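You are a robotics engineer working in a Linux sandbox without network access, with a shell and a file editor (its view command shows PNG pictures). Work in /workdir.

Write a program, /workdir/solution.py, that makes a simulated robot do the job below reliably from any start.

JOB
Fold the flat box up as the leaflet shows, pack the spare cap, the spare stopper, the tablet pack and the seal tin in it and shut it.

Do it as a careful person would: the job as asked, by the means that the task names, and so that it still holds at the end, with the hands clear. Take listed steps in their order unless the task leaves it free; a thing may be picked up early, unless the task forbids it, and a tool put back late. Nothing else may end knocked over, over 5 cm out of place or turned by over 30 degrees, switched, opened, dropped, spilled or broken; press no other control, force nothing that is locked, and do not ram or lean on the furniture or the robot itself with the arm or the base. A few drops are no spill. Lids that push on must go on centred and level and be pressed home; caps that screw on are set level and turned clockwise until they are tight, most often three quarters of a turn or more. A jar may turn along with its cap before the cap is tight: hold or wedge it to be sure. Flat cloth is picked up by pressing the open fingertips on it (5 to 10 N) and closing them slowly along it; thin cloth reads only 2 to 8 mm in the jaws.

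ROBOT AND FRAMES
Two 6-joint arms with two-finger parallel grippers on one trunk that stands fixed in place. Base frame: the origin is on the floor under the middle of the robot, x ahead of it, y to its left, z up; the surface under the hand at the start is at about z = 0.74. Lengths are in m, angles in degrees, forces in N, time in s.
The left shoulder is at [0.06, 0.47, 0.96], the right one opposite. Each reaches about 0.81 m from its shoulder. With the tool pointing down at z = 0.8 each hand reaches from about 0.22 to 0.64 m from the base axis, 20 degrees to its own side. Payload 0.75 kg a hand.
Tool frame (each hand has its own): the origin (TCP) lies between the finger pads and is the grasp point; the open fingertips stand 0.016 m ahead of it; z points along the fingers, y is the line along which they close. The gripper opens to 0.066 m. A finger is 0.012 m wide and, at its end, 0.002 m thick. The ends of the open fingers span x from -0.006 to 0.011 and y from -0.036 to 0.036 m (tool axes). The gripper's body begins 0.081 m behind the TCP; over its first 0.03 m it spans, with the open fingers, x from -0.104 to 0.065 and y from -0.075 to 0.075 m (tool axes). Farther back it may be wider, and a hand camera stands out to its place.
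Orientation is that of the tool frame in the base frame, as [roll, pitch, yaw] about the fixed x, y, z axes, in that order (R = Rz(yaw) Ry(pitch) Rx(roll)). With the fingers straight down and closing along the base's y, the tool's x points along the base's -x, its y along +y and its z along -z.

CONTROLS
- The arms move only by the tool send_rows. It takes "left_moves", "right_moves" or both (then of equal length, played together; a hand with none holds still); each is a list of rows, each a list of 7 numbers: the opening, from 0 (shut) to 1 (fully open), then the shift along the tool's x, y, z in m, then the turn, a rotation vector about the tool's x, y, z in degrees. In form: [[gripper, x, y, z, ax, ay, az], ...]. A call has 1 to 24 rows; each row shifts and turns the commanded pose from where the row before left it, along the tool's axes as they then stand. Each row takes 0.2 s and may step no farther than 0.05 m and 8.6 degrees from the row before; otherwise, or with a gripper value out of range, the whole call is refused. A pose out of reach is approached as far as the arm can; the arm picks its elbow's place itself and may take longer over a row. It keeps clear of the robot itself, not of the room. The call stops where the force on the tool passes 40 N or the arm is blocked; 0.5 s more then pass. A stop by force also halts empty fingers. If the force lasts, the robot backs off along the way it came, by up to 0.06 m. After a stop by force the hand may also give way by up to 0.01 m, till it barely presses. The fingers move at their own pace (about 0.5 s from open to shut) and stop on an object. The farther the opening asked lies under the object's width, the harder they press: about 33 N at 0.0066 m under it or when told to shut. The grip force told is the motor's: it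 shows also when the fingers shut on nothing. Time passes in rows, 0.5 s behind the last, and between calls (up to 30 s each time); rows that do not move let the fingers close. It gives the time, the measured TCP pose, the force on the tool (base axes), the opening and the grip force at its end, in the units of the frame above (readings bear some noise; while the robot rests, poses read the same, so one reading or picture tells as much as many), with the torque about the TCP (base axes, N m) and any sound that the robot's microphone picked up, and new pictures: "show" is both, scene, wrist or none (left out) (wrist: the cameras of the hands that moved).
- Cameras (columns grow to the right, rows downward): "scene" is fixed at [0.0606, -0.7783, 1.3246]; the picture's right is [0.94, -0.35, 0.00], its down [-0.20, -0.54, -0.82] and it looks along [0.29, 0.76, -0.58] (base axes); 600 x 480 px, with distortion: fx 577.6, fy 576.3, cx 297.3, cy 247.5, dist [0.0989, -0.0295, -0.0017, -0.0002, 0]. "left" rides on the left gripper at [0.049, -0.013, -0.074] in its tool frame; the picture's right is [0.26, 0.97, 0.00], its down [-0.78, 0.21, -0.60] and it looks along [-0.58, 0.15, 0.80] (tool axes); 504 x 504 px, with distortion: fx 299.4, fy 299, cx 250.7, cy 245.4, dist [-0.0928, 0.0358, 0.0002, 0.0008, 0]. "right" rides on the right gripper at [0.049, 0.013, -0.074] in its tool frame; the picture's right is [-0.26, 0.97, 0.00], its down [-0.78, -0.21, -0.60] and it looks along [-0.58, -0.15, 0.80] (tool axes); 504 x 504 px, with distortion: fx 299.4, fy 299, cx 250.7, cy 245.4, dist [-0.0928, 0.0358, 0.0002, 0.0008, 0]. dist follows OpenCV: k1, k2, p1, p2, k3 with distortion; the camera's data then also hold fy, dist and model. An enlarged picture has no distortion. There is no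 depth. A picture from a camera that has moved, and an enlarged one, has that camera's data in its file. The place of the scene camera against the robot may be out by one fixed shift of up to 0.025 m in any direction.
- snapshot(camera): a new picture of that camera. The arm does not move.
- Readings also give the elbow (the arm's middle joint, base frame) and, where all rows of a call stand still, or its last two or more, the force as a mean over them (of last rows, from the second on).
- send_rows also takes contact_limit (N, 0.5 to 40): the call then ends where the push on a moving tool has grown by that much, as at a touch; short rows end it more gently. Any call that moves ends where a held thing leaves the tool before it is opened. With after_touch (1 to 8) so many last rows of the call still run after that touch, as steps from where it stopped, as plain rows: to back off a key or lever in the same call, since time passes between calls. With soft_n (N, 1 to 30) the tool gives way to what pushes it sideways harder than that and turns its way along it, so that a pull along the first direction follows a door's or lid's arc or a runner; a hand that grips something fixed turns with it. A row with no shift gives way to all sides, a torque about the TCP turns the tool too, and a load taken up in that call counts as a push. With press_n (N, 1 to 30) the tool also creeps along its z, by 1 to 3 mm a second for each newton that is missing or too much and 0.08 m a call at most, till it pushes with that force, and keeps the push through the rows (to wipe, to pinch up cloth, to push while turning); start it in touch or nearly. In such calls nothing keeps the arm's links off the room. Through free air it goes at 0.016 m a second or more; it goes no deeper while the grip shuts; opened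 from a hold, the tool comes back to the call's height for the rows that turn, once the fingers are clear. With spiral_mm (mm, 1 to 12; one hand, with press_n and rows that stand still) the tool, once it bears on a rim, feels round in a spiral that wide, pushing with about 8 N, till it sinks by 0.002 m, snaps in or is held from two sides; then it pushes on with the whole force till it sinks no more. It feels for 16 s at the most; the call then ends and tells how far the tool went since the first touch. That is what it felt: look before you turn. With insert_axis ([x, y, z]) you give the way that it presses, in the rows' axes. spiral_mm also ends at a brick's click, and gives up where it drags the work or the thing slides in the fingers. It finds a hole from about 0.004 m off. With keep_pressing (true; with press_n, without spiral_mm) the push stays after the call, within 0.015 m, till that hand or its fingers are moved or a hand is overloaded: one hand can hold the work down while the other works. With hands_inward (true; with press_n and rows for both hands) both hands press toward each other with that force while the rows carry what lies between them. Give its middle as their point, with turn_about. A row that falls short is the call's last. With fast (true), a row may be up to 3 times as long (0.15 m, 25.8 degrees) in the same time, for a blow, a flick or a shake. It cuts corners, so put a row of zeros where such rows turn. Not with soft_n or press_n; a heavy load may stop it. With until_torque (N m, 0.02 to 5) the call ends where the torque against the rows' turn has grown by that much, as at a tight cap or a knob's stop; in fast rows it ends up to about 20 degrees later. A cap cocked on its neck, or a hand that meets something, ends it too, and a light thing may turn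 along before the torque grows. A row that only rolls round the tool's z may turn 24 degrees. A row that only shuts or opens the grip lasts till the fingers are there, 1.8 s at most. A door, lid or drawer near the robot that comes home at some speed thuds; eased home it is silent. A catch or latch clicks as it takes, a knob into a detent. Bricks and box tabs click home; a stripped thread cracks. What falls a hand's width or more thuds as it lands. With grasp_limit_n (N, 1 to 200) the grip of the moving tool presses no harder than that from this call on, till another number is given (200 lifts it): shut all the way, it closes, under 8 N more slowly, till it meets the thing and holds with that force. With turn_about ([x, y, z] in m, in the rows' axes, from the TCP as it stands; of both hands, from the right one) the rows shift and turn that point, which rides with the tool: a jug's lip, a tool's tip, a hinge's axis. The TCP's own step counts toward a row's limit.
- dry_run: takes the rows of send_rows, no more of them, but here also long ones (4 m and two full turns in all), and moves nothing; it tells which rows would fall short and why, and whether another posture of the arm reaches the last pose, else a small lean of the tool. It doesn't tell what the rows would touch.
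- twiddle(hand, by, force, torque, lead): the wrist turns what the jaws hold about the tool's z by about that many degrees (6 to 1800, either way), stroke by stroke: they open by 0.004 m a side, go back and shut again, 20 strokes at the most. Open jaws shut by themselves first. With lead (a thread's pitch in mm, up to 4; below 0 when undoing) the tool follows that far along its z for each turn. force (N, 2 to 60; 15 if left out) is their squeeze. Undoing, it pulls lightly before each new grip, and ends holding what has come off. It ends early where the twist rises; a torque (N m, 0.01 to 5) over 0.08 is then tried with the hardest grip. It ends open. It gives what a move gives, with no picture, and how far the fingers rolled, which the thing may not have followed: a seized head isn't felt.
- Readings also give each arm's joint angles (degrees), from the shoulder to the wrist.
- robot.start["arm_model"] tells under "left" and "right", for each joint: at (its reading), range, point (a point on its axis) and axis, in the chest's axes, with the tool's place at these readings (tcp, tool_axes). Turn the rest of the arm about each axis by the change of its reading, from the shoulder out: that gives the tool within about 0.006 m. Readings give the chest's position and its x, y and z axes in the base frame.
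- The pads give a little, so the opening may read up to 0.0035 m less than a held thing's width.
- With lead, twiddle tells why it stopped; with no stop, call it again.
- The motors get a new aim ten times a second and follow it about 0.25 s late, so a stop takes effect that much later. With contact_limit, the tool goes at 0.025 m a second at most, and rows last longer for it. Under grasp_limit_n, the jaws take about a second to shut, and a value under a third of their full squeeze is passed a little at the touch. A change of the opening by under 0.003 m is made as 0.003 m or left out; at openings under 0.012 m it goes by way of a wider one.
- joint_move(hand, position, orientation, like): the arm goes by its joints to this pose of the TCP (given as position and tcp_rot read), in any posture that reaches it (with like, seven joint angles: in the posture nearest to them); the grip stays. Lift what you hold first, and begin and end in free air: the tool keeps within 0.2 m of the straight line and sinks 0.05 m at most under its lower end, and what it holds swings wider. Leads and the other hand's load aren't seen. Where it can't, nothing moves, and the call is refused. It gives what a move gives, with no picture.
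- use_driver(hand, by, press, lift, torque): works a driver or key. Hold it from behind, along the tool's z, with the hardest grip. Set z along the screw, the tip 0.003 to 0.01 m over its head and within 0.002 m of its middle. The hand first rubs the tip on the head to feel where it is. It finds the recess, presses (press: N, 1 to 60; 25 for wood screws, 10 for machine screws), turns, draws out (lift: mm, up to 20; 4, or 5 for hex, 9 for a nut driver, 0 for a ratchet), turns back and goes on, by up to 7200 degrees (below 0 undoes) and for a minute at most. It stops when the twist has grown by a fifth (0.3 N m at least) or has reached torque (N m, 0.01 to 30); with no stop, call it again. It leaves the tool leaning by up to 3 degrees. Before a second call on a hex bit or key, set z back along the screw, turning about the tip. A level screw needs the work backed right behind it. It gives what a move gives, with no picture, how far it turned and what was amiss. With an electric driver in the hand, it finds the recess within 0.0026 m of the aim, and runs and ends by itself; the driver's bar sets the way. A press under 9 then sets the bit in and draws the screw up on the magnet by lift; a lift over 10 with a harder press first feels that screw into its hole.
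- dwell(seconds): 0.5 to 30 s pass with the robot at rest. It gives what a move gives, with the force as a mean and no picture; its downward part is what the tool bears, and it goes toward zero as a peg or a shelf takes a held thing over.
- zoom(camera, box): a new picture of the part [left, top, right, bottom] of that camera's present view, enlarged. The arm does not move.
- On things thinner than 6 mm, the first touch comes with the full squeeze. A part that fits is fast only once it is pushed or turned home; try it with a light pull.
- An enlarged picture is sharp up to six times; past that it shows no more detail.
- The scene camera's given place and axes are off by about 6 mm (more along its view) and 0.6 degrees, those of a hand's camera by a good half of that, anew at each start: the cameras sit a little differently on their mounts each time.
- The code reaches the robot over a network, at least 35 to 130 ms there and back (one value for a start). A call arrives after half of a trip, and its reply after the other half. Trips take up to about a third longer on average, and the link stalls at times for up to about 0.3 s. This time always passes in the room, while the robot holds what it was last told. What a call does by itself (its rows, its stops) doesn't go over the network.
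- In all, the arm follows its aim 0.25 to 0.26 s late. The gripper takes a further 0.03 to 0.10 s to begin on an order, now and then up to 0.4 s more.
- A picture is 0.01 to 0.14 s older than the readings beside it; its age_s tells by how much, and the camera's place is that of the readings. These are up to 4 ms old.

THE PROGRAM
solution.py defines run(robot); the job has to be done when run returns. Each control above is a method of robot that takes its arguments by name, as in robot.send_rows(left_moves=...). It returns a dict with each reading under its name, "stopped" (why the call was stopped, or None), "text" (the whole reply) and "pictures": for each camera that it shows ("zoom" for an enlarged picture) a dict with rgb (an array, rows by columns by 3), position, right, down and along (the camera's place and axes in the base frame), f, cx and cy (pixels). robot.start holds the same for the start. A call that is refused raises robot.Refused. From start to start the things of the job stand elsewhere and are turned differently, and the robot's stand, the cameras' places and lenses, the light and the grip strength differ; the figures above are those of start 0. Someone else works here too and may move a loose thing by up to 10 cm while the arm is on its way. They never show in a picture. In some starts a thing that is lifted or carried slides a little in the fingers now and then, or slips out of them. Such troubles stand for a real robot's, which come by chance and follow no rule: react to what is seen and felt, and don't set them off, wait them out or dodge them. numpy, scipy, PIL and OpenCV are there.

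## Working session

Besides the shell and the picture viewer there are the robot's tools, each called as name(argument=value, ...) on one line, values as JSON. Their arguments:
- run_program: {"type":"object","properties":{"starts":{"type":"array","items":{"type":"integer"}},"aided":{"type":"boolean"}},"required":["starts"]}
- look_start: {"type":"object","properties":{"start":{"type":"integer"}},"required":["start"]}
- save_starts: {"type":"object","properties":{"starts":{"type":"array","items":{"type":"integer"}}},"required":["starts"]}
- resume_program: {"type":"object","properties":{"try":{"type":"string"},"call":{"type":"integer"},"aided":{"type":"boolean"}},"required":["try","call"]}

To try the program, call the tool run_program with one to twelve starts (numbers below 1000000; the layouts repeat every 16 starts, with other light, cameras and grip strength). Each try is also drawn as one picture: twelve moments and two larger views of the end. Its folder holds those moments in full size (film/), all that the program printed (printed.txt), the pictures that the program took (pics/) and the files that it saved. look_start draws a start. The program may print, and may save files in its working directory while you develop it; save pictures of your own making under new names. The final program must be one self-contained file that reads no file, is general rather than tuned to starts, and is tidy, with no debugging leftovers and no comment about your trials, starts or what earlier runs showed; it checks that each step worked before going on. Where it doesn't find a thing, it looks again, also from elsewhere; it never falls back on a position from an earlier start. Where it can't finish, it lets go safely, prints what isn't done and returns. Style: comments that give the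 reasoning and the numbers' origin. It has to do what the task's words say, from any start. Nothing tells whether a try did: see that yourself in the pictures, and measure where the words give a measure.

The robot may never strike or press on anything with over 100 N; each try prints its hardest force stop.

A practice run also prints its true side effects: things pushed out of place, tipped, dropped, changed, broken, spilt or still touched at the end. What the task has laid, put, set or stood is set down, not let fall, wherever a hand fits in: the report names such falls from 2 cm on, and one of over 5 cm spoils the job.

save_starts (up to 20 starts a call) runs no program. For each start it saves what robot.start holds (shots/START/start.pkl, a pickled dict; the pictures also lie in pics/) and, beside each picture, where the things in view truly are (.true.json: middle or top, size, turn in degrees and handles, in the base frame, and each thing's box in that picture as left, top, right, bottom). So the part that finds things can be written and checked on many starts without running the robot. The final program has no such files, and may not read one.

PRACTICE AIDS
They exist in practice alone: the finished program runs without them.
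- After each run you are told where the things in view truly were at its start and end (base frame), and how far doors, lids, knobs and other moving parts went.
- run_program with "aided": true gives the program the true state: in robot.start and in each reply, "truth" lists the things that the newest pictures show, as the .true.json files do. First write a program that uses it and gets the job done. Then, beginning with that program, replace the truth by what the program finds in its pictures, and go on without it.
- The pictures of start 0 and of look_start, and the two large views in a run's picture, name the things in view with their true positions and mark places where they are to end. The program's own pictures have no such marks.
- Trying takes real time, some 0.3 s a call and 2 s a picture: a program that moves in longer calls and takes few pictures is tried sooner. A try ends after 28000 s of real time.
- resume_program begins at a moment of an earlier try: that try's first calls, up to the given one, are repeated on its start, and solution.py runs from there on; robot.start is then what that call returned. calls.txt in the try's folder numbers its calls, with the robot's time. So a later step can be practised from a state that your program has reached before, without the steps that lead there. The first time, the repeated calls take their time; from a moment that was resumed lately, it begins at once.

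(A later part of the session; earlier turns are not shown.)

```bash
cd /workdir; cat src/f_fold.py
```

```text
# --------------------------------------------------------------------------------------------------
# Folding.  A crease yields at about 14 degrees; bent farther and held for some seconds, it springs
# back to 0.58 of the angle.  So each panel is bent well past the angle that it is to keep.
# --------------------------------------------------------------------------------------------------
KEPT = 0.58
HOLD = 4.0


class Crease:
    """Axes at one place of a crease: `out` along the unbent panel, `up` off it, `side` along it toward the hand's side."""

    def __init__(self, box, hand, panel, along):
        parent, out, distance = CREASES[panel]
        self.origin = box.at(*(vec(*out) * distance + along * np.abs(out[::-1])), CARD / 2, parent)
        self.out, self.up = box.way(*out, 0, parent), box.way(0, 0, 1, parent)
        self.axis = np.cross(self.out, self.up)
        self.side = self.axis * np.sign(self.axis @ box.way(0.01, 1)) * (1 if hand == "left" else -1)
        # The inner wall's tabs are not counted.
        self.width = (OUTLINES[panel] @ out).max() - distance - 3.1 * (panel == "inner")

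    def at(self, out, up):
        return self.origin + out * self.out + up * self.up

    def turn(self, angle):
        return expm(rad(angle) * self.axis)

    def hand(self, lean_out, lean_side, roll):
        """Fingers that close across the crease; returns the axes and which finger (sign of y) is the outer one."""
        z = -(self.up + np.tan(rad(lean_side)) * self.side)
        R = self.turn(-lean_out) @ tool(z, np.cross(z, -roll * self.side))
        return R, np.sign(R[:, 1] @ self.out)


class Pinch:
    """Starts a fold in card that lies flat, where no finger gets under it.

    One fingertip presses on the card inside the crease, the other stands on the table against the panel's edge.
    Closing them while the hand rolls up lifts the edge by friction.
    """

    def __init__(self, box, hand, panel, along, lean=0):
        self.crease = c = Crease(Box(box.centre, box.yaw), hand, panel, along)
        self.R, self.outer = c.hand(0, lean, -1)
        # The outer fingertip lands 4.5 mm off the edge.
        self.foot = c.at(c.width + 4.5 - SPAN, 5 * np.sin(rad(lean)) + CARD / 2)

    def pose(self, tilt, g=SPAN, share=0.0, up=0.0, press=26, apart=SPAN, shove=0):
        """The hand tilted about the inner fingertip; `share` of the press goes to the outer one."""
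        R = self.crease.turn(tilt) @ self.R
        return Pose(self.foot + up * UP + R[:, 1] * self.outer * apart * share, R, g,
                    (0, self.outer * apart * (share - 0.5), TIP), -press * UP - shove * self.crease.out, press == 0)

    def keys(self):
        return [self.pose(-7, share=1, up=4.5), self.pose(2, up=80), self.pose(18, apart=55)]


class Push:
    """Bends a panel whose edge stands off the table, with the pad of the outer one of the open fingers."""

    def __init__(self, box, hand, panel, along, lean_out=8, lean_side=20, roll=1, g=SPAN):
        self.crease, self.g, self.first = Crease(box, hand, panel, along), g, max(box.angles[panel], 0)
        self.R, self.outer = self.crease.hand(lean_out, lean_side, roll)
        self.rest = 5 * np.sin(rad(lean_side))

    def tip(self, out, up, push=(0, 0, 0)):
        return Pose(self.crease.at(out, up + self.rest), self.R, self.g, (0, self.outer * self.g / 2, TIP), push)

    def pose(self, angle):
        """The fingertip hangs a little below the edge; the crease takes about 5 N there, and at first the finger
        also has to press inward, so that the edge does not slide off it."""
        c, a = self.crease, rad(angle)
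        push = c.turn(angle) @ (5 * c.up - np.interp(angle, (30, 65), (6, 0)) * c.out)
        under = np.interp(angle, (30, 90), (np.clip(c.width * np.sin(rad(self.first)) - 4, 6, 12), 11))
        if angle < 90:
            return self.tip(c.width * np.cos(a) + 1, max(c.width * np.sin(a) - under, -3), push)
        return self.tip((c.width - under) * np.cos(a) + 1.5 * np.sin(a), (c.width - under) * np.sin(a) - 1.5 * np.cos(a), push)


class Folder(Worker):
    def against(self, hand, poses, pace, share=0.7, **options):
        """Moves one hand while the other, which pins the box, leans against its push."""
        held = self.arms[other(hand)].goal
        self.go(pace, **{hand: poses, other(hand): [held.but(push=held.push * UP - share * p.push * LEVEL) for p in poses]}, **options)

    def pinch_up(self, hand, pinch, peak=30):
        arm, c, pose = self.arms[hand], pinch.crease, pinch.pose

        def heights():
            return np.array([arm.point((0, s * pinch.outer * arm.width / 2, TIP))[2] for s in (-1, 1)])

        self.hover(hand, pose(2, up=80, press=0))
        self.move(hand, pose(2, up=12, press=0), 20, free=True)
        # Both tips have to bear, which they do only within a degree of tilt; so each is first touched down alone.
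        self.move(hand, [pose(2, press=0), pose(2)], 5)
        floor = heights()
        self.move(hand, pose(-7, share=1, up=4.5, press=22), 3)
        floor[1] = heights()[1]
        level = deg((floor[1] - floor[0]) / SPAN)
        for _ in range(4):
            self.move(hand, pose(level, share=0.2), 2)
            off = heights() - floor
            if off[0] < 0.25 and off[1] < 0.6:
                break
            level -= deg((off[1] - off[0] - 0.2) / SPAN)
        self.move(hand, pose(level, 53, 0.1, apart=61), 50, grasp_limit_n=14)
        self.note(("squeezed", round(level, 1), _, floor - TABLE, self.reading[hand + "_finger_force"]))
        inside = arm.width - c.width
        pinch.foot = pinch.foot + c.out * ((arm.point((0, -pinch.outer * arm.width / 2, TIP)) - pinch.foot) @ c.out)

        def bent(angle, under, **more):
            reach = vec(inside + c.width * np.cos(rad(angle)), c.width * np.sin(rad(angle)))
            return pose(level + deg(np.arctan2(reach[1], reach[0])), min(norm(reach) - under, SPAN), apart=norm(reach), **more)

        # The edge holds by friction up to about a degree for each newton of squeeze; the inner tip would slide
        # under so hard a squeeze, were the hand not shoved against it.
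        self.move(hand, [bent(3, 10, shove=3.5), bent(7, 10, shove=7)], 50)
        self.move(hand, [bent(a, 13, shove=7) for a in np.arange(8, peak + 1, 1.75)], 50, rest=5, grasp_limit_n=21)
        self.note(("peak", self.reading[hand + "_finger_force"]))
        self.move(hand, [bent(0.73 * peak, 8, press=22), bent(peak / 3, 0, press=14), bent(peak / 5, -7, press=8)], 4)
        clear = bent(peak / 5, -9, press=0)
        self.move(hand, [clear.but(4 * UP), clear.but(70 * UP + 5 * c.out)], 15)

    def push_over(self, hand, push, top):
        first, c = push.first, push.crease
        start = push.pose(first)
        self.hover(hand, start.slack(8 * c.out + 80 * UP))
        self.move(hand, start.slack(8 * c.out + 4 * UP), 15, free=True)
        self.against(hand, [start.slack(), start.but(push=-7 * c.out if first < 30 else start.push)], 5)
        self.note("edge")
        self.against(hand, [push.pose(a) for a in np.linspace(first, top, int((top - first) / 12) + 2)], 4.5)
        self.wait(HOLD)
        self.note("held")
        self.against(hand, [push.pose(a).slack() for a in np.linspace(top, KEPT * top - 14, 5)], 8)
        self.lift_clear(hand)

    def raise_panel(self, hand, panel, along, goal, spare, pin, lean=0, **how):
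        """Brings a panel from flat to `goal` degrees, or up to `spare` less."""
        top = goal / KEPT
        u, v = self.box.local(Crease(self.box, hand, panel, along).origin)[:2]

        def keys(box):
            pinch, push = Pinch(box, hand, panel, along, lean), Push(box, hand, panel, along, **how)
            starting = pinch.keys() if box.angles[panel] < 5 else []
            return [(hand, p) for p in starting + [push.pose(push.first).but(8 * push.crease.out), push.pose(top)]] + [
                (other(hand), self.holder(box, other(hand), *pin))]

        def act():
            self.arrange(keys)
            if self.box.angles[panel] < 5:
                self.pinch_up(hand, Pinch(self.box, hand, panel, along, lean))
                self.box = self.box.bent({panel: 11})
            else:
                self.pin(other(hand), self.holder(self.box, other(hand), *pin))
                self.push_over(hand, Push(self.box, hand, panel, along, **how), top)
                self.lift_clear(other(hand))
                self.box = self.box.bent({panel: goal})

        self.until(lambda: self.box.angles[panel] > goal - spare, act, lambda: self.look(u, v, [panel]), 7)

    def peg(self, box, ear, angle, off=9.5, push=0):
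        """The shut fingers behind an ear at this angle, 36 mm from its crease and near its upper edge."""
        hand = HANDS[ear[0] == "back ear"]
        side, c = self.arms[hand].side, Crease(box, hand, ear, ear[1] * 127)
        z = -(UP + np.tan(rad(15 if side > 0 else 20)) * unit(box.way(-0.3, side)))
        T = c.turn(angle)
        return Pose(c.origin + T @ (36 * c.out - off * c.up), tool(z, np.cross(z, box.way(0, side))), 0, (0, 0, TIP - 12), push * T @ c.up)

    def base_pin(self, box, hand):
        return self.holder(box, hand, 0, 5, 32, 12) if hand == "left" else self.holder(box, hand, 0, -30)

    def tray_keys(self, box):
        keys = [(h, self.base_pin(box, h)) for h in HANDS]
        for hand, name in zip(HANDS, ("front ear", "back ear")):
            keys += [(hand, self.peg(box, (name, s), a, 20).but(up * UP)) for s in (NEAR, FAR) for a, up in ((0, 55), (0, 0), (145, 0))]
        return keys + self.front_keys(box)

    def fold_ear(self, ear, top=146):
        """The shut fingers sweep round the ear's crease like a peg."""
        hand = HANDS[ear[0] == "back ear"]
        self.arrange(self.tray_keys)
        first, peg = self.box.angles[ear], lambda *a, **k: self.peg(self.box, ear, *a, **k)
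        self.pin(other(hand), self.base_pin(self.box, other(hand)), 18)
        self.hover(hand, peg(first, 20).but(55 * UP))
        self.move(hand, peg(first, 20), 15, free=True)
        # The ear's lower edge may catch on the flat wall beside it; a firmer push lifts it over.
        for _ in range(3):
            self.move(hand, [peg(first + a, push=1.5) for a in (0, 12, 24, 36)], 7, rest=1)
            self.note("begun")
            if norm(self.arms[hand].point() - self.arms[hand].goal.p) < 10:
                break
            self.move(hand, [peg(first + 20, push=8), peg(first + 20, push=8), peg(first, 14)], 7)
        self.move(hand, [peg(a, push=1.5) for a in np.linspace(first + 36, top, 9)], 7)
        self.wait(HOLD)
        self.note("held")
        self.move(hand, [peg(a) for a in np.linspace(top, KEPT * top - 15, 5)], 10)
        self.lift_clear(*HANDS)
        self.box = self.box.bent({ear: KEPT * top})

    def on_inner(self, box, angles, g, lean, force=0, radius=33, off=1.5, finger=-1):
        """A left fingertip on the inner wall's outer face, for these angles of front wall, wall top and inner wall."""
        box = box.bent(zip(FRONT, angles))
        R = tool(-box.way(0, np.tan(rad(lean)), 1), box.way(0, 1))
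        return Pose(box.at(38, 124 + radius, CARD / 2 - off, "inner"), R, g, (0, finger * g / 2 - 1, TIP), box.way(0, 0, force, "inner"))

    def clamp(self, box, g, up, press=0):
        """The right hand's inner fingertip on the base at the foot of the near side, the other finger outside it."""
        c = Crease(box, "right", ("side", NEAR), -12)
        R, outer = c.hand(-3, 20, 1)
        return Pose(c.at(-4.5, up + 3.2), R, g, (0, -outer * g / 2, TIP), -press * UP, press == 0)

    def on_top(self, box):
        """The shut right hand on the wall top, leaning away from the left one."""
        z = -box.way(-0.62, -0.3, 1)
        return self.either("right", Pose(box.at(-60, 69, 49), tool(z, np.cross(z, box.way(0, 1))), 0))

    def front_keys(self, box):
        pinch = Pinch(box, "left", "inner", 0)
        left = pinch.keys() + [self.on_inner(box, (0, 0, 0), 36, 48, radius=50, finger=1),
                               self.on_inner(box, (89, 75, 20), 36, 30, finger=1), self.on_inner(box, (90, 92, 60), 30, 0)]
        return [("left", p) for p in left] + [("right", self.clamp(box, 44, 0)), ("right", self.on_top(box))]

    def clamp_side(self):
        """Pins the box and holds the near side upright, so that its ear stops the front wall at 90 degrees."""
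        tip, inward = lambda *a: self.clamp(self.box, *a), self.box.way(1, 0)
        self.hover("right", tip(44, 90).but(8 * inward))
        self.move("right", [tip(44, 45).but(8 * inward), tip(44, 8).but(2 * inward)], 15, free=True)
        self.move("right", [tip(44, 0), tip(44, 0, 20)], 6)
        self.move("right", [tip(g, 0, 20) for g in (36, 28, 20, 12, 4, 0)], 8, grasp_limit_n=20)
        self.note("clamped")

    def roll_front(self):
        """The outer finger slides under the inner wall, raises the front wall and bends the wall top over."""
        outer = lambda angles, lean, force=0, **more: self.on_inner(self.box, angles, 36, lean, force, finger=1, **more)
        start = outer((0, 0, 0), 48, radius=51)
        self.hover("left", start.but(80 * UP))
        self.move("left", start.but(12 * UP), free=True)
        self.move("left", [start.but(UP), outer((0, 0, 0), 48, radius=34).but(UP)], 5)
        self.note("under")
        # The angles are those in which the three creases yield under a push on the inner wall.
        self.against("left", [outer(*step) for step in (
            ((3, 14, 8), 48, 2), ((12, 20, 12), 48, 3), ((25, 22, 13), 45, 3), ((40, 22, 13), 40, 3), ((55, 22, 13), 35, 3),
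            ((70, 22, 13), 30, 3), ((88, 24, 14), 30, 4), ((89, 40, 17), 30, 6), ((89, 55, 18), 30, 6), ((89, 75, 20), 30, 6))], 6, 0.5)
        self.wait(2)
        self.note("rolled")
        self.against("left", [outer(angles, 30) for angles in ((85, 60, 15), (65, 48, 10), (45, 38, 6))], 10)
        self.move("left", self.arms["left"].goal.but(self.box.way(0, 15, 30)))
        self.box = self.box.bent(zip(FRONT, (52, 43, 10)))

    def tuck_front(self):
        """The fingers straddle the front wall and draw the inner wall down against it; the right hand presses the
        wall top, so that the tabs drop into their slots when the fingers open."""
        first, inner = [self.box.angles[k] for k in FRONT], lambda *a, **k: self.on_inner(self.box, *a, **k)
        self.hover("left", inner(first, 36, 25, off=15).but(40 * UP))
        self.move("left", inner(first, 36, 25, off=10), 15, free=True)
        self.against("left", [inner(*step) for step in (
            (first, 36, 25, 0), (np.maximum(first, (70, 55, 13)), 40, 20, 3), (np.maximum(first, (88, 65, 17)), 45, 15, 5),
            (np.maximum(first, (89, 75, 20)), 45, 10, 6), (np.maximum(first, (89, 92, 28)), 44, 6, 7))], 5, 0.5, grasp_limit_n=12)
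        self.note("hooked")
        for angles, g in (((89, 92, 45), 37), ((90, 92, 60), 30)):
            self.against("left", [inner(angles, g, 0).but(push=self.box.way(0, 4, -8), lead=False)], 4, 0.6)
            self.note(angles)
        pinch = Pose(self.box.at(38, 70.5, 17), self.arms["left"].goal.R, 0, push=-4 * UP, lead=False)
        self.against("left", [pinch.but(g=22), pinch], 50, grasp_limit_n=20)
        self.note("pinched")
        held = self.arms["right"].goal.slack(g=44)
        self.move("right", held, 10)
        self.move("right", held.but(self.box.way(10, 0, 60)), 15)
        self.box = self.box.bent(zip(FRONT, (89, 85, 95)))
        press = self.on_top(self.box)
        self.hover("right", press.but(self.box.way(-60, -60, 60)))
        self.move("right", press.but(20 * UP), 20, free=True)
        self.move("right", [press, press.but(push=-24 * UP, lead=False)], 6)
        self.note("pressed")
        self.move("left", pinch.slack(g=30), 50, rest=2)
        self.note("opened")
        self.move("right", press.but(30 * UP), 10)
        self.lift_clear(*HANDS)

    def fold_front(self):
        self.arrange(self.front_keys)
        front, top, inner = (self.box.angles[k] for k in FRONT)
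        if front < 25 and self.box.at(0, 165, 0, "inner")[2] < TABLE + 4:
            # Two creases share this bend.
            self.pinch_up("left", Pinch(self.box, "left", "inner", 0), 50)
            self.box = self.box.bent({"top": 10, "inner": 6})
            return
        self.clamp_side()
        if front + top < 60:
            self.roll_front()
            self.look(0, 100, FRONT, ["left"])
        self.tuck_front()

    def on_flap_edge(self, box, back, g, up=0):
        box = box.bent({"back": 0.8 * back, "lid": 0.25 * back})
        R = tool(box.way(0, 1, -0.15, "flap"), box.way(0, 0, 1, "flap"))
        return Pose(box.at(0, -277 - up, CARD / 2, "flap"), R, g)

    def lift_lid(self, top=40):
        """The right hand takes the flap and lifts the lid till it stays off the table."""
        grip = lambda *a: self.on_flap_edge(self.box, *a)
        self.hover("right", grip(0, 30, 70))
        self.move("right", grip(0, 30), 15, free=True)
        self.grip("right", 0, 15)
        self.move("right", [grip(a, 0) for a in np.linspace(0, top, 7)], 10)
        self.wait(3)
        self.note("lifted")
        self.move("right", [grip(a, 0) for a in np.linspace(top, 0.4 * top, 4)], 10)
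        self.move("right", [grip(0.4 * top, 30), grip(0.4 * top, 30, 45)], 15)
        self.box = self.box.bent({"back": 11, "lid": 1})

    def under_lid(self, box, back, lid, under=14, off=0):
        """The pad of the right hand's rear finger on the lid's outer face, at its end."""
        box = box.bent({"back": back, "lid": lid})
        R = tool(-box.way(0, -np.tan(rad(40)), 1), box.way(0, 1))
        way = R[:, 2] if R[:, 2] @ box.way(0, 0, -1, "lid") > 0 else box.way(0, 1, 0, "lid")
        return Pose(box.at(0, -255, -off, "lid") + under * way, R, SPAN, (0, -SPAN / 2, TIP))

    def back_keys(self, box):
        right = [self.on_flap_edge(box, 0, 30), self.on_flap_edge(box, 0, 30, 70), self.on_flap_edge(box, 40, 0),
                 self.under_lid(box, 11, 1, 10, 8), self.under_lid(box, 92, 12)]
        return [("right", p) for p in right] + [("left", self.holder(box, "left", 0, -5, 28))]

    def raise_back(self):
        self.pin("left", self.holder(self.box, "left", 0, -5, 28), 14)
        if self.box.at(0, -255, 0, "lid")[2] < TABLE + 20:
            self.lift_lid()
        else:
            back, lid = self.box.angles["back"], self.box.angles["lid"]
            start = self.under_lid(self.box, back, lid, 10, 8)
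            self.hover("right", start.but(self.box.way(0, -45, 70)))
            self.move("right", [start.but(self.box.way(0, -20, 10)), start], 15, free=True)
            self.move("right", [self.under_lid(self.box, a, 12) for a in np.linspace(back, 92, 13)], 12)
            self.wait(HOLD)
            self.note("held")
            self.move("right", [self.under_lid(self.box, a, 4) for a in np.linspace(90, 45, 7)], 20)
            self.move("right", self.arms["right"].goal.but(self.box.way(0, -50, 30)))
            self.box = self.box.bent({"back": 44, "lid": 2})
        self.lift_clear("left")
```

```bash
cd /workdir; cat src/f_shut.py src/g_job.py dev/dbg2.py dev/dev3.py dev/mk.sh dev/l.sh dev/trace.py
```

```text
# --------------------------------------------------------------------------------------------------
# Packing and shutting.  The lid has no catch: it stays shut by the friction of its flap, which
# springs against the front wall.  So the flap is left short of square and is pushed in by a finger.
# --------------------------------------------------------------------------------------------------
class Packer(Folder):
    def way_in(self, box, item, behind):
        """Where the fingertips pass on their way to a thing's place; from behind, they have to get over the raised lid."""
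        u, v = item.spot
        return ([box.at(u, -270, 185), box.at(u, -140, 185)] if behind else []) + [box.at(u, v, 70)]

    def pack(self, item):
        hand, there = self.pick(item, self.box.at(*item.spot, CARD), self.box.yaw + item.closing)
        here = self.arms[hand].goal.p
        way = self.way_in(self.box, item, self.box.local(here)[1] < -90)
        self.carry(hand, [here * LEVEL + (TABLE + 62) * UP] + way, there)
        self.set_down(hand, item, there, item.width + 8)

    def on_front(self, box, g):
        """The left fingers either side of the front wall, leaning out of the lid's way."""
        return Pose(box.at(-43, 70.8, 33), tool(-box.way(-1, 0, 1), box.way(0, 1)), g)

    def over_lid(self, box, back, lid, reach=None, push=0):
        """The open right hand's front fingertip on the lid, `reach` from its crease; without a reach, so that the
        other one stands behind the back wall."""
        box = box.bent({"back": back, "lid": lid})
        on_lid = lambda s: box.local(box.at(0, -117 - s, 0, "lid"))
        if reach is None:
            rear = vec(0, -77, 37)
            tip = min(map(on_lid, np.arange(55, 72, 0.25)), key=lambda p: abs(norm(p - rear) - SPAN - 2))
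            lean = deg(np.arctan2(*(tip - rear)[:0:-1]))
        else:
            # While the lid leans back, its end bears on the finger's outer face, which slopes by 22.6 degrees.
            lean = np.interp(back + lid, (60, 152), (50, 34))
            face = vec(0, -np.sin(rad(lean - 22.6)), np.cos(rad(lean - 22.6)))
            tip = on_lid(reach) if 90 - back - lid < lean - 22.6 else on_lid(138) - (138 - reach) * face
        R = tool(-box.way(0, -np.tan(rad(lean)), 1), box.way(0, 1))
        return Pose(box.at(*tip), R, SPAN, (0, SPAN / 2 + 2, TIP), box.way(0, push))

    def on_flap(self, box, lid, flap, push=0, off=0):
        """The shut left hand on the flap's outer face, lying so flat that it passes over the front wall."""
        box = box.bent({"back": 90, "lid": lid, "flap": flap})
        R = tool(-box.way(0, np.tan(rad(55)), 1), box.way(0, -1))
        return self.either("left", Pose(box.at(0, -254.9 - 21, -off, "flap"), R, 0, push=box.way(0, -push)))

    def on_seam(self, box, up=0, push=0):
        """The left fingertips across the seam between lid and front wall, which stops them when the lid is flush."""
        z = -box.way(0, 0.2, 1)
        return self.either("left", Pose(box.at(0, 61, 46 + up), tool(z, box.way(0, 1)), 14, push=-push * UP, lead=push == 0))

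    def last_keys(self, box):
        """The box cannot be slid once the lid is up, so all that follows has to be within reach from one place."""
        right = [self.over_lid(box, *a) for a in ((44, 2, 122), (91, 44, 122), (90, 58, 52), (90, 80))]
        left = [self.on_front(box, 30), self.on_flap(box, 62, 62, off=45), self.on_flap(box, 79, 105), self.on_seam(box)]
        keys = [("right", p) for p in right] + [("left", p) for p in left]
        for item in self.items:
            hand, R = HANDS[int(item.place[1] < 0)], rot_z(rad(box.yaw + item.closing + 90)) @ DOWN
            leaning = [self.either(hand, Pose(box.at(*item.spot, 70), R @ rot_y(rad(a)), item.width)) for a in (-15, 15)]
            keys.append((hand, max(leaning, key=lambda p: self.margin(hand, p))))
        return keys + self.back_keys(box)

    def lower_lid(self):
        """While the left hand holds the tray, the right one tips the lid over till the wings enter."""
        back, lid = self.box.angles["back"], self.box.angles["lid"]
        over, hold = lambda *a: self.over_lid(self.box, *a), self.on_front(self.box, 30)
        self.hover("left", hold.but(80 * UP))
        self.move("left", hold, 12, free=True)
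        self.grip("left", 0, 25)
        self.move("left", hold.but(g=0, push=-8 * UP, lead=False), 5)
        self.note("holding")
        self.hover("right", over(back, lid, 122).but(self.box.way(0, -70, 40)))
        self.move("right", over(back, lid, 122).but(self.box.way(0, -15)), 15, free=True)
        self.move("right", [over(a, max(lid, 10), 122) for a in np.linspace(back, 90, 7)], 15)
        self.note("up")
        self.move("right", [over(91, a, 122) for a in np.linspace(max(lid, 10), 44, 4)], 12)
        self.note("44")
        # The rear finger clears the lid only while that is steep, so the hand slides down toward the crease first.
        self.move("right", [over(90, 45, 90), over(90, 46, 52)], 8)
        self.note("46")
        self.move("left", hold.but(g=0), 50)
        self.grip("left", 18)
        self.move("left", [hold.but(self.box.way(*w), g=18) for w in ((0, 2, 21), (0, 60, 26), (0, 130, 60))], 15)
        self.note("left off")
        self.move("right", over(90, 58, 52), 4)
        self.note("58")
        self.box = self.box.bent({"back": 88, "lid": 58})
        self.look(0, 60, ["back", "lid"], ["left"])
        self.move("right", over(90, 64), 4, rest=2)
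        self.note("64")

    def tuck_flap(self):
        """The left hand pushes the flap past square and takes it down behind the front wall; the right one backs the
        box up.  Both arms yield by about 3 mm a newton, so the left is steered by its distance from the right."""
        left, right, flap, trim = self.arms["left"], self.arms["right"], self.box.angles["flap"], np.zeros(3)
        self.hover("left", self.on_flap(self.box, 62, flap, off=45))
        self.move("left", self.on_flap(self.box, 62, flap, off=6), 10, free=True)
        self.note("near")
        for lid, bend, push in ((63, flap + 12, 3), (63, 88, 6), (65, 102, 7), (70, 105, 7), (75, 104, 7), (79, 101, 7)):
            pose, stop = self.on_flap(self.box, lid, bend, push), self.over_lid(self.box, 90, lid, None, 0.8 * push)
            for _ in range(4):
                self.go(4, left=pose.but(trim), right=stop)
                yielded = (right.point() - stop.p) @ self.box.way(0, 1)
                missing = pose.p + self.box.way(0, yielded) - left.point()
                trim = np.clip(trim + 0.7 * missing, -25, 25)
                self.note((lid, round(bend), round(yielded), missing))
                if norm(missing) < 2:
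                    break
        self.go(6, left=self.on_flap(self.box, 79, 90, off=15), right=self.over_lid(self.box, 90, 80))
        self.note("in")
        self.box = self.box.bent({"back": 88, "lid": 80})
        self.move("left", left.goal.but(self.box.way(0, 30, 40)))
        self.move("right", right.goal.but(self.box.way(0, -15, 50)), 8)
        self.note("off")

    def press_lid(self):
        self.hover("left", self.on_seam(self.box, 70))
        self.move("left", self.on_seam(self.box, 35), free=True)
        self.move("left", [self.on_seam(self.box, *a) for a in ((25,), (10, 4), (0, 8), (0, 16))], 4)
        self.wait(HOLD)
        self.note("pressed")
        self.lift_clear("left")
        self.box = self.box.bent({"back": 88, "lid": 92})


# --------------------------------------------------------------------------------------------------
# The job
# --------------------------------------------------------------------------------------------------
class Job(Packer):
    def until(self, done, act, check, tries):
        """Acts and checks till the step is done; a stop or a slip only costs a try."""
        for _ in range(tries):
            if done():
                return
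            try:
                self.begin()
                act()
            except Trouble as trouble:
                self.note(("trouble", str(trouble)[:150]))
                self.let_go()
            check()
        if not done():
            raise Trouble("it did not work in several tries")

    def begin(self):
        pass

    def let_go(self):
        """Takes all pushes off, opens the fingers a little and backs both hands up."""
        for hand, arm in self.arms.items():
            arm.settle()
            g = min(arm.width + 12, SPAN)
            try:
                self.move(hand, arm.goal.but(g=g), 50, rest=2)
                self.lift_clear(hand, height=120)
            except Trouble:
                continue

    def clear_table(self):
        for item in sorted(self.items, key=lambda i: (i.place[1] < 0, -abs(i.place[1]))):
            self.until(lambda: not self.in_the_way(item), lambda: self.park(item), lambda: self.check_on(item), 4)
        self.look()

    def check_on(self, item):
        hand = HANDS[int(item.place[1] < 0)]
        item.update(self.from_above(hand, item.place, 300), 200) or self.hunt(item)

    def sides(self):
        # The far one comes first: upright it takes less room, so the box can then lie farther from the robot.
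        for s in (FAR, NEAR):
            self.raise_panel("left", ("side", s), 30, 77, 12, (0, -30))

    def ears(self):
        for name, s in product(("front ear", "back ear"), (NEAR, FAR)):
            ear = (name, s)
            self.until(lambda: self.box.angles[ear] > 68, lambda: self.fold_ear(ear),
                       lambda: self.look(70 * s, 80 if name == "front ear" else -80, [ear]), 3)

    def front(self):
        self.until(lambda: self.box.latched, self.fold_front, lambda: self.look(0, 90, FRONT), 7)
        self.box = self.box.bent(LATCHED)

    def wings(self):
        for s in (FAR, NEAR):
            self.raise_panel("right", ("wing", s), -198, 98, 9, (-10 * s, -140, 28), lean=8 * (s == FAR))

    def flap(self):
        self.raise_panel("right", "flap", 0, 58, 12, (0, -168), lean_out=20, lean_side=0, roll=-1, g=36)

    def back(self):
        self.arrange(self.last_keys)
        self.until(lambda: self.box.angles["back"] > 35, self.raise_back, lambda: self.look(0, -120, ["back", "lid"]), 5)

    def packed(self, item):
        return norm((item.place - self.box.at(*item.spot)) * LEVEL) < 9

    def fill(self):
        for item in self.items:
            self.until(lambda: self.packed(item), lambda: self.pack(item), lambda: self.check_on(item), 5)
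        self.look(0, -40, ["back", "lid"])

    def lower(self):
        self.lower_lid()

    def shut(self):
        self.tuck_flap()
        self.look(0, 0, ["back", "lid"])
        self.press_lid()
        self.wait(10)
        self.look(0, 0, ["back", "lid"])
        self.note("end")

    STEPS = ("survey", "clear_table", "sides", "ears", "front", "wings", "flap", "back", "fill", "lower", "shut")

# ---- development only
import pickle
_LOG = []
def log(*a):
    if not _LOG: _LOG.append(open('log.txt', 'w'))
    print(*a, file=_LOG[0], flush=True)
np.set_printoptions(precision=1, suppress=True, linewidth=170)
def truth(r): return {t['name'].replace('flat box ', ''): t for t in r.get('truth', [])}
def angles(r):
    T = truth(r)
    return ' '.join(f"{''.join(w[0] for w in n.split())}={t['now']:.0f}" for n, t in sorted(T.items()) if 'now' in t and abs(t['now']) >= .5) + (f"  box {T['flat box']['centre']} {T['flat box']['yaw']} tilt {T['flat box']['tilt']}" if 'flat box' in T else '')
MAXSTOPS = 99
class Quit(BaseException): pass
class Spy:
    def __init__(s, robot): s._r = robot; s.start = robot.start; s.Refused = robot.Refused; s.n = 0; s.rec = []; s.keep('start', {}, robot.start)
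    def keep(s, name, kw, r):
        d = {k: v for k, v in r.items() if k not in ('pictures', 'text')}; d['call'] = name; d['n'] = s.n; d['kw'] = kw
        d['pics'] = {c: {k: v for k, v in p.items() if k != 'rgb'} for c, p in r.get('pictures', {}).items()}; s.rec.append(d)
    def __getattr__(s, name):
        def f(**kw):
            r = getattr(s._r, name)(**kw); s.n += 1; s.keep(name, kw, r)
            if r.get('stopped'):
                log('   STOP', s.n, r['stopped'][:110]); s.stops = s.__dict__.get('stops', 0) + 1
                if s.stops > MAXSTOPS: raise Quit()
            for k in r:
                if 'sound' in k or 'heard' in k: log('   SOUND', s.n, k, r[k])
            return r
        return f
    def save(s): pickle.dump(s.rec, open('rec.pkl', 'wb'))
TN={'front wall':'front','wall top':'top','inner wall':'inner','back wall':'back','lid':'lid','lid flap':'flap'}
for _s,_n in((FAR,'left'),(NEAR,'right')):
    TN.update({_n+' side':('side',_s),_n+' front ear':('front ear',_s),_n+' back ear':('back ear',_s),_n+' lid wing':('wing',_s)})
def true_box(r,old=None):
    T=truth(r); b=T.get('flat box')
    ang=dict(old.angles) if old else {}
    ang.update({TN[n]:t['now'] for n,t in T.items() if n in TN})
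    return Box(vec(*b['centre'])*1000,b['yaw']%360-180,ang) if b else old.bent(ang)
STATE=None
def run(robot):
    robot=Spy(robot)
    try: main(robot)
    except Quit: pass
    except Exception:
        import traceback; log(traceback.format_exc()[-900:])
    finally: robot.save()
import sys,base64,time
FAKE=False; AID=False
def short(k): return k if isinstance(k,str) else k[0].replace(' ear','E')+'NxF'[k[1]+1]
class Dev(Job):
    off=None; shown={}; looks=[]
    def tbox(s):
        "true box in the calibrated frame"
        s.tb=b=true_box(s.robot.rec[-1],getattr(s,'tb',None))
        if s.off is None: return b
        return Box(s.off[0]+rot_z(rad(s.off[2]))@(b.centre-s.off[1]),b.yaw+s.off[2],b.angles)
    def take(s,r):
        super().take(r)
        if 'truth' in r: s.tbox()
    def note(s,t):
        if isinstance(t,Calibration):
            if 'truth' in s.robot.start: T=true_box(s.robot.start); s.off=(s.box.centre,T.centre,s.box.yaw-T.yaw)
            E=t.misfit(t.state,t.sightings)
            return log(s.robot.n,'cal',len(E),'chi',max(norm(x[4]@e) for x,e in zip(t.sightings,E)).round(1),'blank',s.box.centre[:2],round(s.box.yaw,1),'front',s.table.front,'back',s.far_limit([-300,-150,0,150,300]),[(i.name[-3:],i.place[:2].round().tolist()) for i in s.items])
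        if FAKE: return log('   ',t) if t[0] in('arrange','trouble') else 0
        if 'truth' not in s.robot.start: return log(s.robot.n,t)
        b=s.tbox(); a=b.angles; new={k:v for k,v in a.items() if abs(v-s.shown.get(k,0))>=1.5}; s.shown={**s.shown,**new}
        f=lambda v:','.join(f'{x:.0f}' for x in v); W=s.box.frame()[0].T; d=s.box.local(b.centre)
        log(s.robot.n,t,'|',' '.join(f"{short(k)}={v:.0f}" for k,v in new.items()),f'| d {f(d[:2])} {b.yaw-s.box.yaw:.0f}',*(['tilt',t] if (t:=truth(s.robot.rec[-1]).get('flat box',{}).get('tilt')) else []),'|',
            ' '.join(f"{h[0]} {f(s.box.local(k.point()))} e {f(W@(k.point()-k.goal.p))} F {f(W@k.force)} w{k.width:.0f}" for h,k in s.arms.items() if k.point()[2]<TABLE+150))
    def locate(s,pictures,doubts):
        if FAKE: return s.box
        guess=s.box; T=s.tbox() if 'truth' in s.robot.start else None
        box=locate(pictures,T if AID else guess,doubts)
        pk=lambda b:b and (b.centre,b.yaw,b.angles)
        s.looks.append(dict(n=s.robot.n,call=len(s.robot.rec)-1,guess=pk(guess),true=pk(T),box=pk(box),doubts=list(doubts),errors={h:a.errors for h,a in s.arms.items()},mount={h:(a.mount,a.shoulder) for h,a in s.arms.items()})); pickle.dump(s.looks,open('looks.pkl','wb'))
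        if box is None: return log(s.robot.n,'LOOK failed')
        log(s.robot.n,'LOOK',box.centre[:2],round(box.yaw,1),' '.join(f'{short(k)}={box.angles[k]:.0f}'+(f'({T.angles[k]:.0f})' if T and abs(T.angles[k]-box.angles[k])>2 else '') for k in HINGES if k in doubts or T and abs(T.angles[k]-box.angles[k])>3),
            *(['POSE OFF',(box.centre-T.centre)[:2],round(box.yaw-T.yaw,1)] if T and (norm(box.centre-T.centre)>3 or abs(box.yaw-T.yaw)>1.5) else []))
        return box
    def mark(s,name):
        if FAKE: return
        st=dict(arms={h:{**vars(a),'goal':vars(a.goal)} for h,a in s.arms.items()},box=(s.box.centre,s.box.yaw,s.box.angles),off=s.off,
                table={**vars(s.table),'free':np.packbits(s.table.free)},items=[(i.place,i.yaw) for i in s.items],tb=(s.tb.centre,s.tb.yaw,s.tb.angles) if hasattr(s,'tb') else None)
        pickle.dump((s.robot.n,st),open(f'mark_{name}.pkl','wb')); log('MARK',name,s.robot.n)
    def restore(s,blob):
        s.robot.n,st=pickle.loads(blob)
        for h,a in st['arms'].items(): vars(s.arms[h]).update(a); s.arms[h].goal=Pose(**a['goal'])
        s.box=Box(*st['box']); s.off=st['off']; s.table=Table.__new__(Table); vars(s.table).update(st['table']); s.table.free=np.unpackbits(s.table.free).reshape(GRID.shape[:2]); s.far_limit=s.table.far_limit
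        if st['tb']: s.tb=Box(*st['tb'])
        for i,(p,y) in zip(s.items,st['items']): i.place,i.yaw=p,y
    def steps(s,first='survey',last=None):
        if STATE: s.restore(base64.b64decode(STATE))
        L=list(s.STEPS)
        for name in L[L.index(first):L.index(last or L[-1])+1]:
            log('==',name); getattr(s,name)(); s.mark(name)
#!/bin/bash
# mk.sh exp.py [markfile]: program + development layer + experiment -> solution.py
cd /workdir
cat src/*.py dev/dbg2.py dev/dev3.py > solution.py
[ -n "$2" ] && echo "STATE='$(base64 -w0 $2)'" >> solution.py
cat dev/$1 >> solution.py
python3 -c "import ast;ast.parse(open('solution.py').read())"
#!/bin/bash
# l.sh [l|r]: last logs, optionally only one hand
d=$(ls -d /workdir/runs/* | tail -1); p=${d%_start*}
for r in ${p}_*; do echo "== $r"; case "$1" in r) sed 's/| l [-0-9][^r]*r /| r /' $r/log.txt;; l) sed 's/ r [-0-9,]* e .*$//' $r/log.txt;; *) cat $r/log.txt;; esac | sed 's/np.float64//g'; done
"""trace.py run first last hand [mark]: per call state"""
from data import *
rec=load(sys.argv[1]); looks=pickle.load(open(glob.glob(f'/workdir/runs/{sys.argv[1]}/looks.pkl')[0],'rb')); err=looks[0]['errors']
calls=[l.split() for l in open(glob.glob(f'/workdir/runs/{sys.argv[1]}/calls.txt')[0])]
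base=looks[0]['n']-looks[0]['call']; b=None
l=looks[0]; old={}
for i,r in enumerate(rec):
    b=true_box(r,b); n=base+i
    if int(sys.argv[2])<=n<=int(sys.argv[3]):
        s=''
        for h in (HANDS if sys.argv[4]=='b' else [x for x in HANDS if x[0]==sys.argv[4]]):
            a=Arm.__new__(Arm); a.name=h; a.side=1 if h=='left' else -1; a.shoulder=vec(60,470*a.side,0)+1000*np.array(rec[0]['chest position']); a.errors=err[h]; a.read(r)
            T0=true_box(rec[l['call']]); L=Box(*l['true']); B=Box(L.centre+rot_z(rad(L.yaw-T0.yaw))@(b.centre-T0.centre),b.yaw+L.yaw-T0.yaw)
            s+=f" {h[0]} {B.local(a.point((0,0,TIP)))} q {deg(a.q).round()} F {B.frame()[0].T@a.force} w {a.width:.0f}"
        print(n,f"{r['clock']:.0f}s",len(r['kw'].get('left_moves',r['kw'].get('right_moves',[]))),s,' '.join(f'{short(k)}={v:.0f}' for k,v in b.angles.items() if abs(v-old.get(k,0))>1),b.centre[:2]); old=dict(b.angles)
```

```bash
cd /workdir; grep -n "def " dev/fold_v1.py | tail -20; sed -n '/def hold_front/,$p' dev/fold_v1.py | head -120; cat runs/048_start4/log.txt | cut -c1-220
```

```text
159:    def grasp_axes(self, hand, p, across=None):
171:    def shift_item(self, hand, source, target, width, across=None):
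183:    def fold_ear(self, hand, ear, top=145, lean=15, radius=36):
190:        def peg(a, off=9.5, push=0):
205:    def on_inner(self, angles, g=0, lean=45, force=0, radius=33, off=1.5, finger=-1):
211:    def against(self, hand, poses, pace, share=0.7, **options):
217:    def clamp_side(self):
229:    def roll_front(self):
259:    def tuck(self):
260:        def step(angles, g, out, down, lean=0):
293:    def lift_lid(self, top=40):
295:        def grip(a, g, up=0):
311:    def on_lid(self, back, lid, lean=40, under=14, off=0, u=0, g=SPAN):
320:    def raise_back(self):
334:    def pack(self, hand, source, width, across, spot, closing):
360:    def hold_front(self):
369:    def over_lid(self, back, lid, reach=None, push=0):
385:    def on_flap(self, lid, flap, push=0, off=0, radius=20):
390:    def shut(self):
415:    def shut3(self, flap):
    def hold_front(self):
        R = tool(-self.box.way(-1, 0, 1), self.box.way(0, 1))
        pose = Pose(self.box.at(-43, 70.8, 33), R, 30)
        self.hover(left=pose.but(shift=80 * UP))
        self.go(left=pose, pace=12, free=True)
        self.grip("left", 0, 25)
        self.go(left=pose.but(g=0, push=-8 * UP, lead=0), pace=5)
        self.note("holding")

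    def over_lid(self, back, lid, reach=None, push=0):
        """The open right hand's front fingertip on the lid, `reach` from its crease; or the other one behind the back wall too."""
        box = self.box.bent({"back": back, "lid": lid})
        on = lambda s: box.local(box.at(0, -117 - s, 0, "lid"))
        lean = np.interp(back + lid, (60, 152), (50, 34))
        if reach is None:
            rear = vec(0, -77, 37)
            tip = min(map(on, np.arange(55, 72, 0.25)), key=lambda p: abs(np.linalg.norm(p - rear) - SPAN - 2))
            lean = deg(np.arctan2(*(tip - rear)[:0:-1]))
        else:
            face = vec(0, -np.sin(rad(lean - 22.6)), np.cos(rad(lean - 22.6)))
            tip = on(reach) if 90 - back - lid < lean - 22.6 else on(137.9) - (137.9 - reach) * face
        R = tool(-box.way(0, -np.tan(rad(lean)), 1), box.way(0, 1))
        if FAKE: self.box = box
        return Pose(box.at(*tip), R, SPAN, (0, SPAN / 2 + 2, TIP), box.way(0, push))

    def on_flap(self, lid, flap, push=0, off=0, radius=20):
        box = self.box.bent({"back": 90, "lid": lid, "flap": flap})
        R = tool(-box.way(0, np.tan(rad(55)), 1), box.way(0, -1))
        return Pose(box.at(0, -254.9 - radius, -off, "flap"), R, 0, push=push * box.way(0, 0, 1, "flap") * vec(1, 1, 0))

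    def shut(self):
        back, lid, flap = (self.box.angles[k] for k in ("back", "lid", "flap"))
        start = self.over_lid(back, lid, 122)
        self.hover(right=start.but(shift=self.box.way(0, -70, 40)))
        self.go(right=start.but(shift=self.box.way(0, -15)), pace=15, free=True)
        self.go(right=[self.over_lid(a, 10, 122) for a in np.linspace(back, 90, 7)], pace=15)
        self.note("up")
        self.go(right=[self.over_lid(91, a, 122) for a in np.linspace(10, 36, 3)], pace=12)
        self.note("36")
        held = self.arms["left"].goal.but(push=(0, 0, 0), lead=1)
        self.go(left=held, pace=50)
        self.grip("left", 18)
        self.go(left=[held.but(g=18, shift=self.box.way(*w)) for w in ((0, 2, 21), (0, 60, 26), (0, 130, 60))], pace=15)
        self.note("left off")
        self.look(False)
        for steps in (((42, 122), (48, 100)), ((54, 80), (58, 68))):
            self.go(right=[self.over_lid(90, *s) for s in steps], pace=6)
            self.note(steps[-1])
        self.hover(left=self.on_flap(62, flap, off=45))
        self.look(False)
        self.steer(right=self.over_lid(90, 64))
        self.note("64")
        self.mark("ajar")
        self.shut3(flap)

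    def shut3(self, flap):
        self.look(False)
        lid = self.box.angles["lid"]
        self.go(left=self.on_flap(lid, flap, off=6), pace=10, free=True)
        self.note("near")
        for lid, bend, push in ((lid, flap + 15, 4), (lid, 92, 6), (lid + 2, 106, 6), (70, 108, 6), (75, 106, 6), (79, 103, 6)):
            self.steer(2, left=self.on_flap(lid, bend, push), right=self.over_lid(90, lid, push=0.5 * push))
            self.note((lid, bend, self.arms["left"].trim.round(), self.arms["right"].trim.round()))
        self.go(left=self.on_flap(79, 90, off=15), right=self.over_lid(90, 80), pace=6)
        self.note("in")
        self.close_up((0, 40, 40), 70)
        press = Pose(self.box.at(0, 45, 46), self.arms["left"].goal.R, 0)
        self.go(left=[press.but(shift=self.box.way(0, 35, 50)), press.but(shift=40 * UP)], pace=12)
        for up, f in ((22, 0), (12, 4), (0, 5), (0, 10)):
            self.go(left=press.but(shift=up * UP, push=-f * UP), pace=4)
            self.note((up, f))
        self.lift_clear("right", height=140)
        self.note("right off")
        self.go(left=press.but(shift=30 * UP), pace=6)
        self.note("eased")
        self.robot.dwell(seconds=20)
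        self.note("later")
302 start | backEF=85 | box 389,25 -1 t 0 | l 39,30,80 e 1,0,-1 F 0,-1,-6 w47 r -1,-356,204 e 2,-1,4 F 1,0,-1 w64
306 holding | inner=97 | box 389,23 0 t 0 | l -42,68,34 e 1,-3,1 F 1,-3,8 w9 r -1,-356,204 e 2,-1,4 F 1,0,1 w64
309 up | back=91 lid=8.5 backEN=90 | box 389,23 0 t 0 | l -42,68,34 e 1,-3,1 F 2,-3,7 w9 r 0,-55,167 e 0,-1,3 F -6,-7,1 w64
310 36 | lid=34.3 backEN=88 backEF=90 | box 389,23 0 t 0 | l -42,68,34 e 1,-2,1 F 1,-3,8 w9 r 3,-3,147 e 3,-2,4 F -6,-8,2 w64
313 left off | inner=96 backEN=90 | box 387,28 -2 t 0 | l -42,199,94 e 1,-1,1 F 2,-7,-5 w19 r 1,-1,147 e 1,0,5 F -5,-6,1 w64
314 (48, 100) | lid=43 | box 387,30 -2 t 0 | l -43,196,94 e 1,-1,1 F 2,-6,-5 w19 r 0,1,120 e 0,2,8 F 1,1,5 w64
315 (58, 68) | lid=51 | box 387,30 -2 t 0 | l -44,197,94 e 1,-0,1 F 1,-6,-4 w19 r 1,-14,90 e 1,3,8 F 2,1,4 w64
320 64 | lid=62 | box 387,32 -2 t 0 | l 3,88,135 e 3,0,-2 F -6,3,2 w0 r -0,-20,72 e 3,3,6 F 5,4,-1 w66
MARK ajar 320
321 near |  | box 387,32 -2 t 0 | l 1,69,103 e 1,1,-1 F -6,5,3 w0 r -0,-22,72 e 3,2,6 F 5,4,-1 w66
324 (62.0, 76.2, array([ 1.,  5., -2.]), array([ 1., -4., -6.])) | flap=69 | box 388,30 -2 t 0 | l -0,61,96 e -1,-5,2 F -1,0,3 w0 r -1,-19,74 e -2,4,6 F -7,-7,2 w66
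325 (62.0, 92, array([ 2.,  5., -3.]), array([ 2., -5., -6.])) | flap=81 | box 388,30 -2 t 0 | l -0,58,94 e -1,-5,4 F -5,7,5 w0 r -1,-19,74 e -2,5,5 F -2,-2,1 w66
329 (64.0, 106, array([ 2.,  7., -4.]), array([-1.,  0., -2.])) | back=84 lid=71 flap=93 | box 389,31 -2 t 1 | l -1,55,84 e -2,-7,4 F 2,2,4 w0 r 2,-20,72 e 2,-1,2 F -6,-11,0 w66
333 (70, 108, array([ 5.,  8., -3.]), array([-5., -3., -8.])) | lid=77 flap=95 | box 389,31 -3 t 0 | l 0,58,72 e -4,-8,3 F -4,5,3 w0 r 0,-17,65 e 4,3,7 F 6,3,2 w66
335 (75, 106, array([ 3.,  7., -4.]), array([-2., -1., -6.])) | back=87 lid=79 flap=90 | box 388,30 -3 t 0 | l 1,62,59 e -3,-7,4 F 2,2,3 w0 r -1,-14,61 e 2,1,6 F -7,-12,3 w66
338 (79, 103, array([ 3.,  5., -2.]), array([-1., -5., -9.])) | back=90 flap=100 | box 388,31 -3 t 0 | l 0,62,49 e -3,-5,1 F -2,5,-4 w0 r -1,-11,59 e 1,5,10 F -0,-2,5 w66
339 in | back=86 lid=81 flap=90 | box 389,34 -4 t 0 | l 2,80,55 e 2,-1,1 F 6,-4,-8 w0 r 0,-10,62 e 0,2,5 F -7,-9,2 w66
342 (22, 0) | lid=83 | box 389,34 -4 t 0 | l 2,44,70 e 2,-1,2 F -6,4,6 w0 r 1,-10,62 e 1,3,5 F -7,-7,0 w66
343 (12, 4) | lid=89 | box 389,34 -4 t 0 | l 2,46,56 e 2,1,-2 F -2,3,5 w0 r 1,-9,62 e 1,3,5 F -5,-7,2 w66
344 (0, 5) | back=88 lid=94 flap=85 | box 389,34 -4 t 0 | l 1,47,42 e 1,2,-4 F -5,5,8 w0 r 1,-9,62 e 1,3,5 F -6,-6,1 w66
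345 (0, 10) |  | box 389,34 -4 t 0 | l 1,47,42 e 1,2,-4 F -6,5,12 w0 r 1,-9,62 e 1,3,5 F -4,-6,1 w66
346 right off | back=91 sideN=90 | box 389,34 -4 t 0 | l 1,46,42 e 1,1,-4 F -4,3,11 w0 r -1,-11,143 e -1,1,3 F 1,2,-6 w66
347 eased |  | box 388,35 -4 t 0 | l 1,45,76 e 1,-0,0 F 7,-3,-6 w0 r -1,-11,145 e -1,1,5 F 0,-0,-5 w66
348 later |  | box 388,35 -4 t 0 | l 1,45,76 e 1,-0,0 F 7,-3,-6 w0 r -1,-11,145 e -1,1,5 F 0,-0,-5 w66
351 end | back=87 | box 388,35 -4 t 0 | l -62,265,152 e 5,-1,2 F 7,-4,-2 w66 r -43,-332,152 e 3,2,2 F 7,4,-2 w66
```

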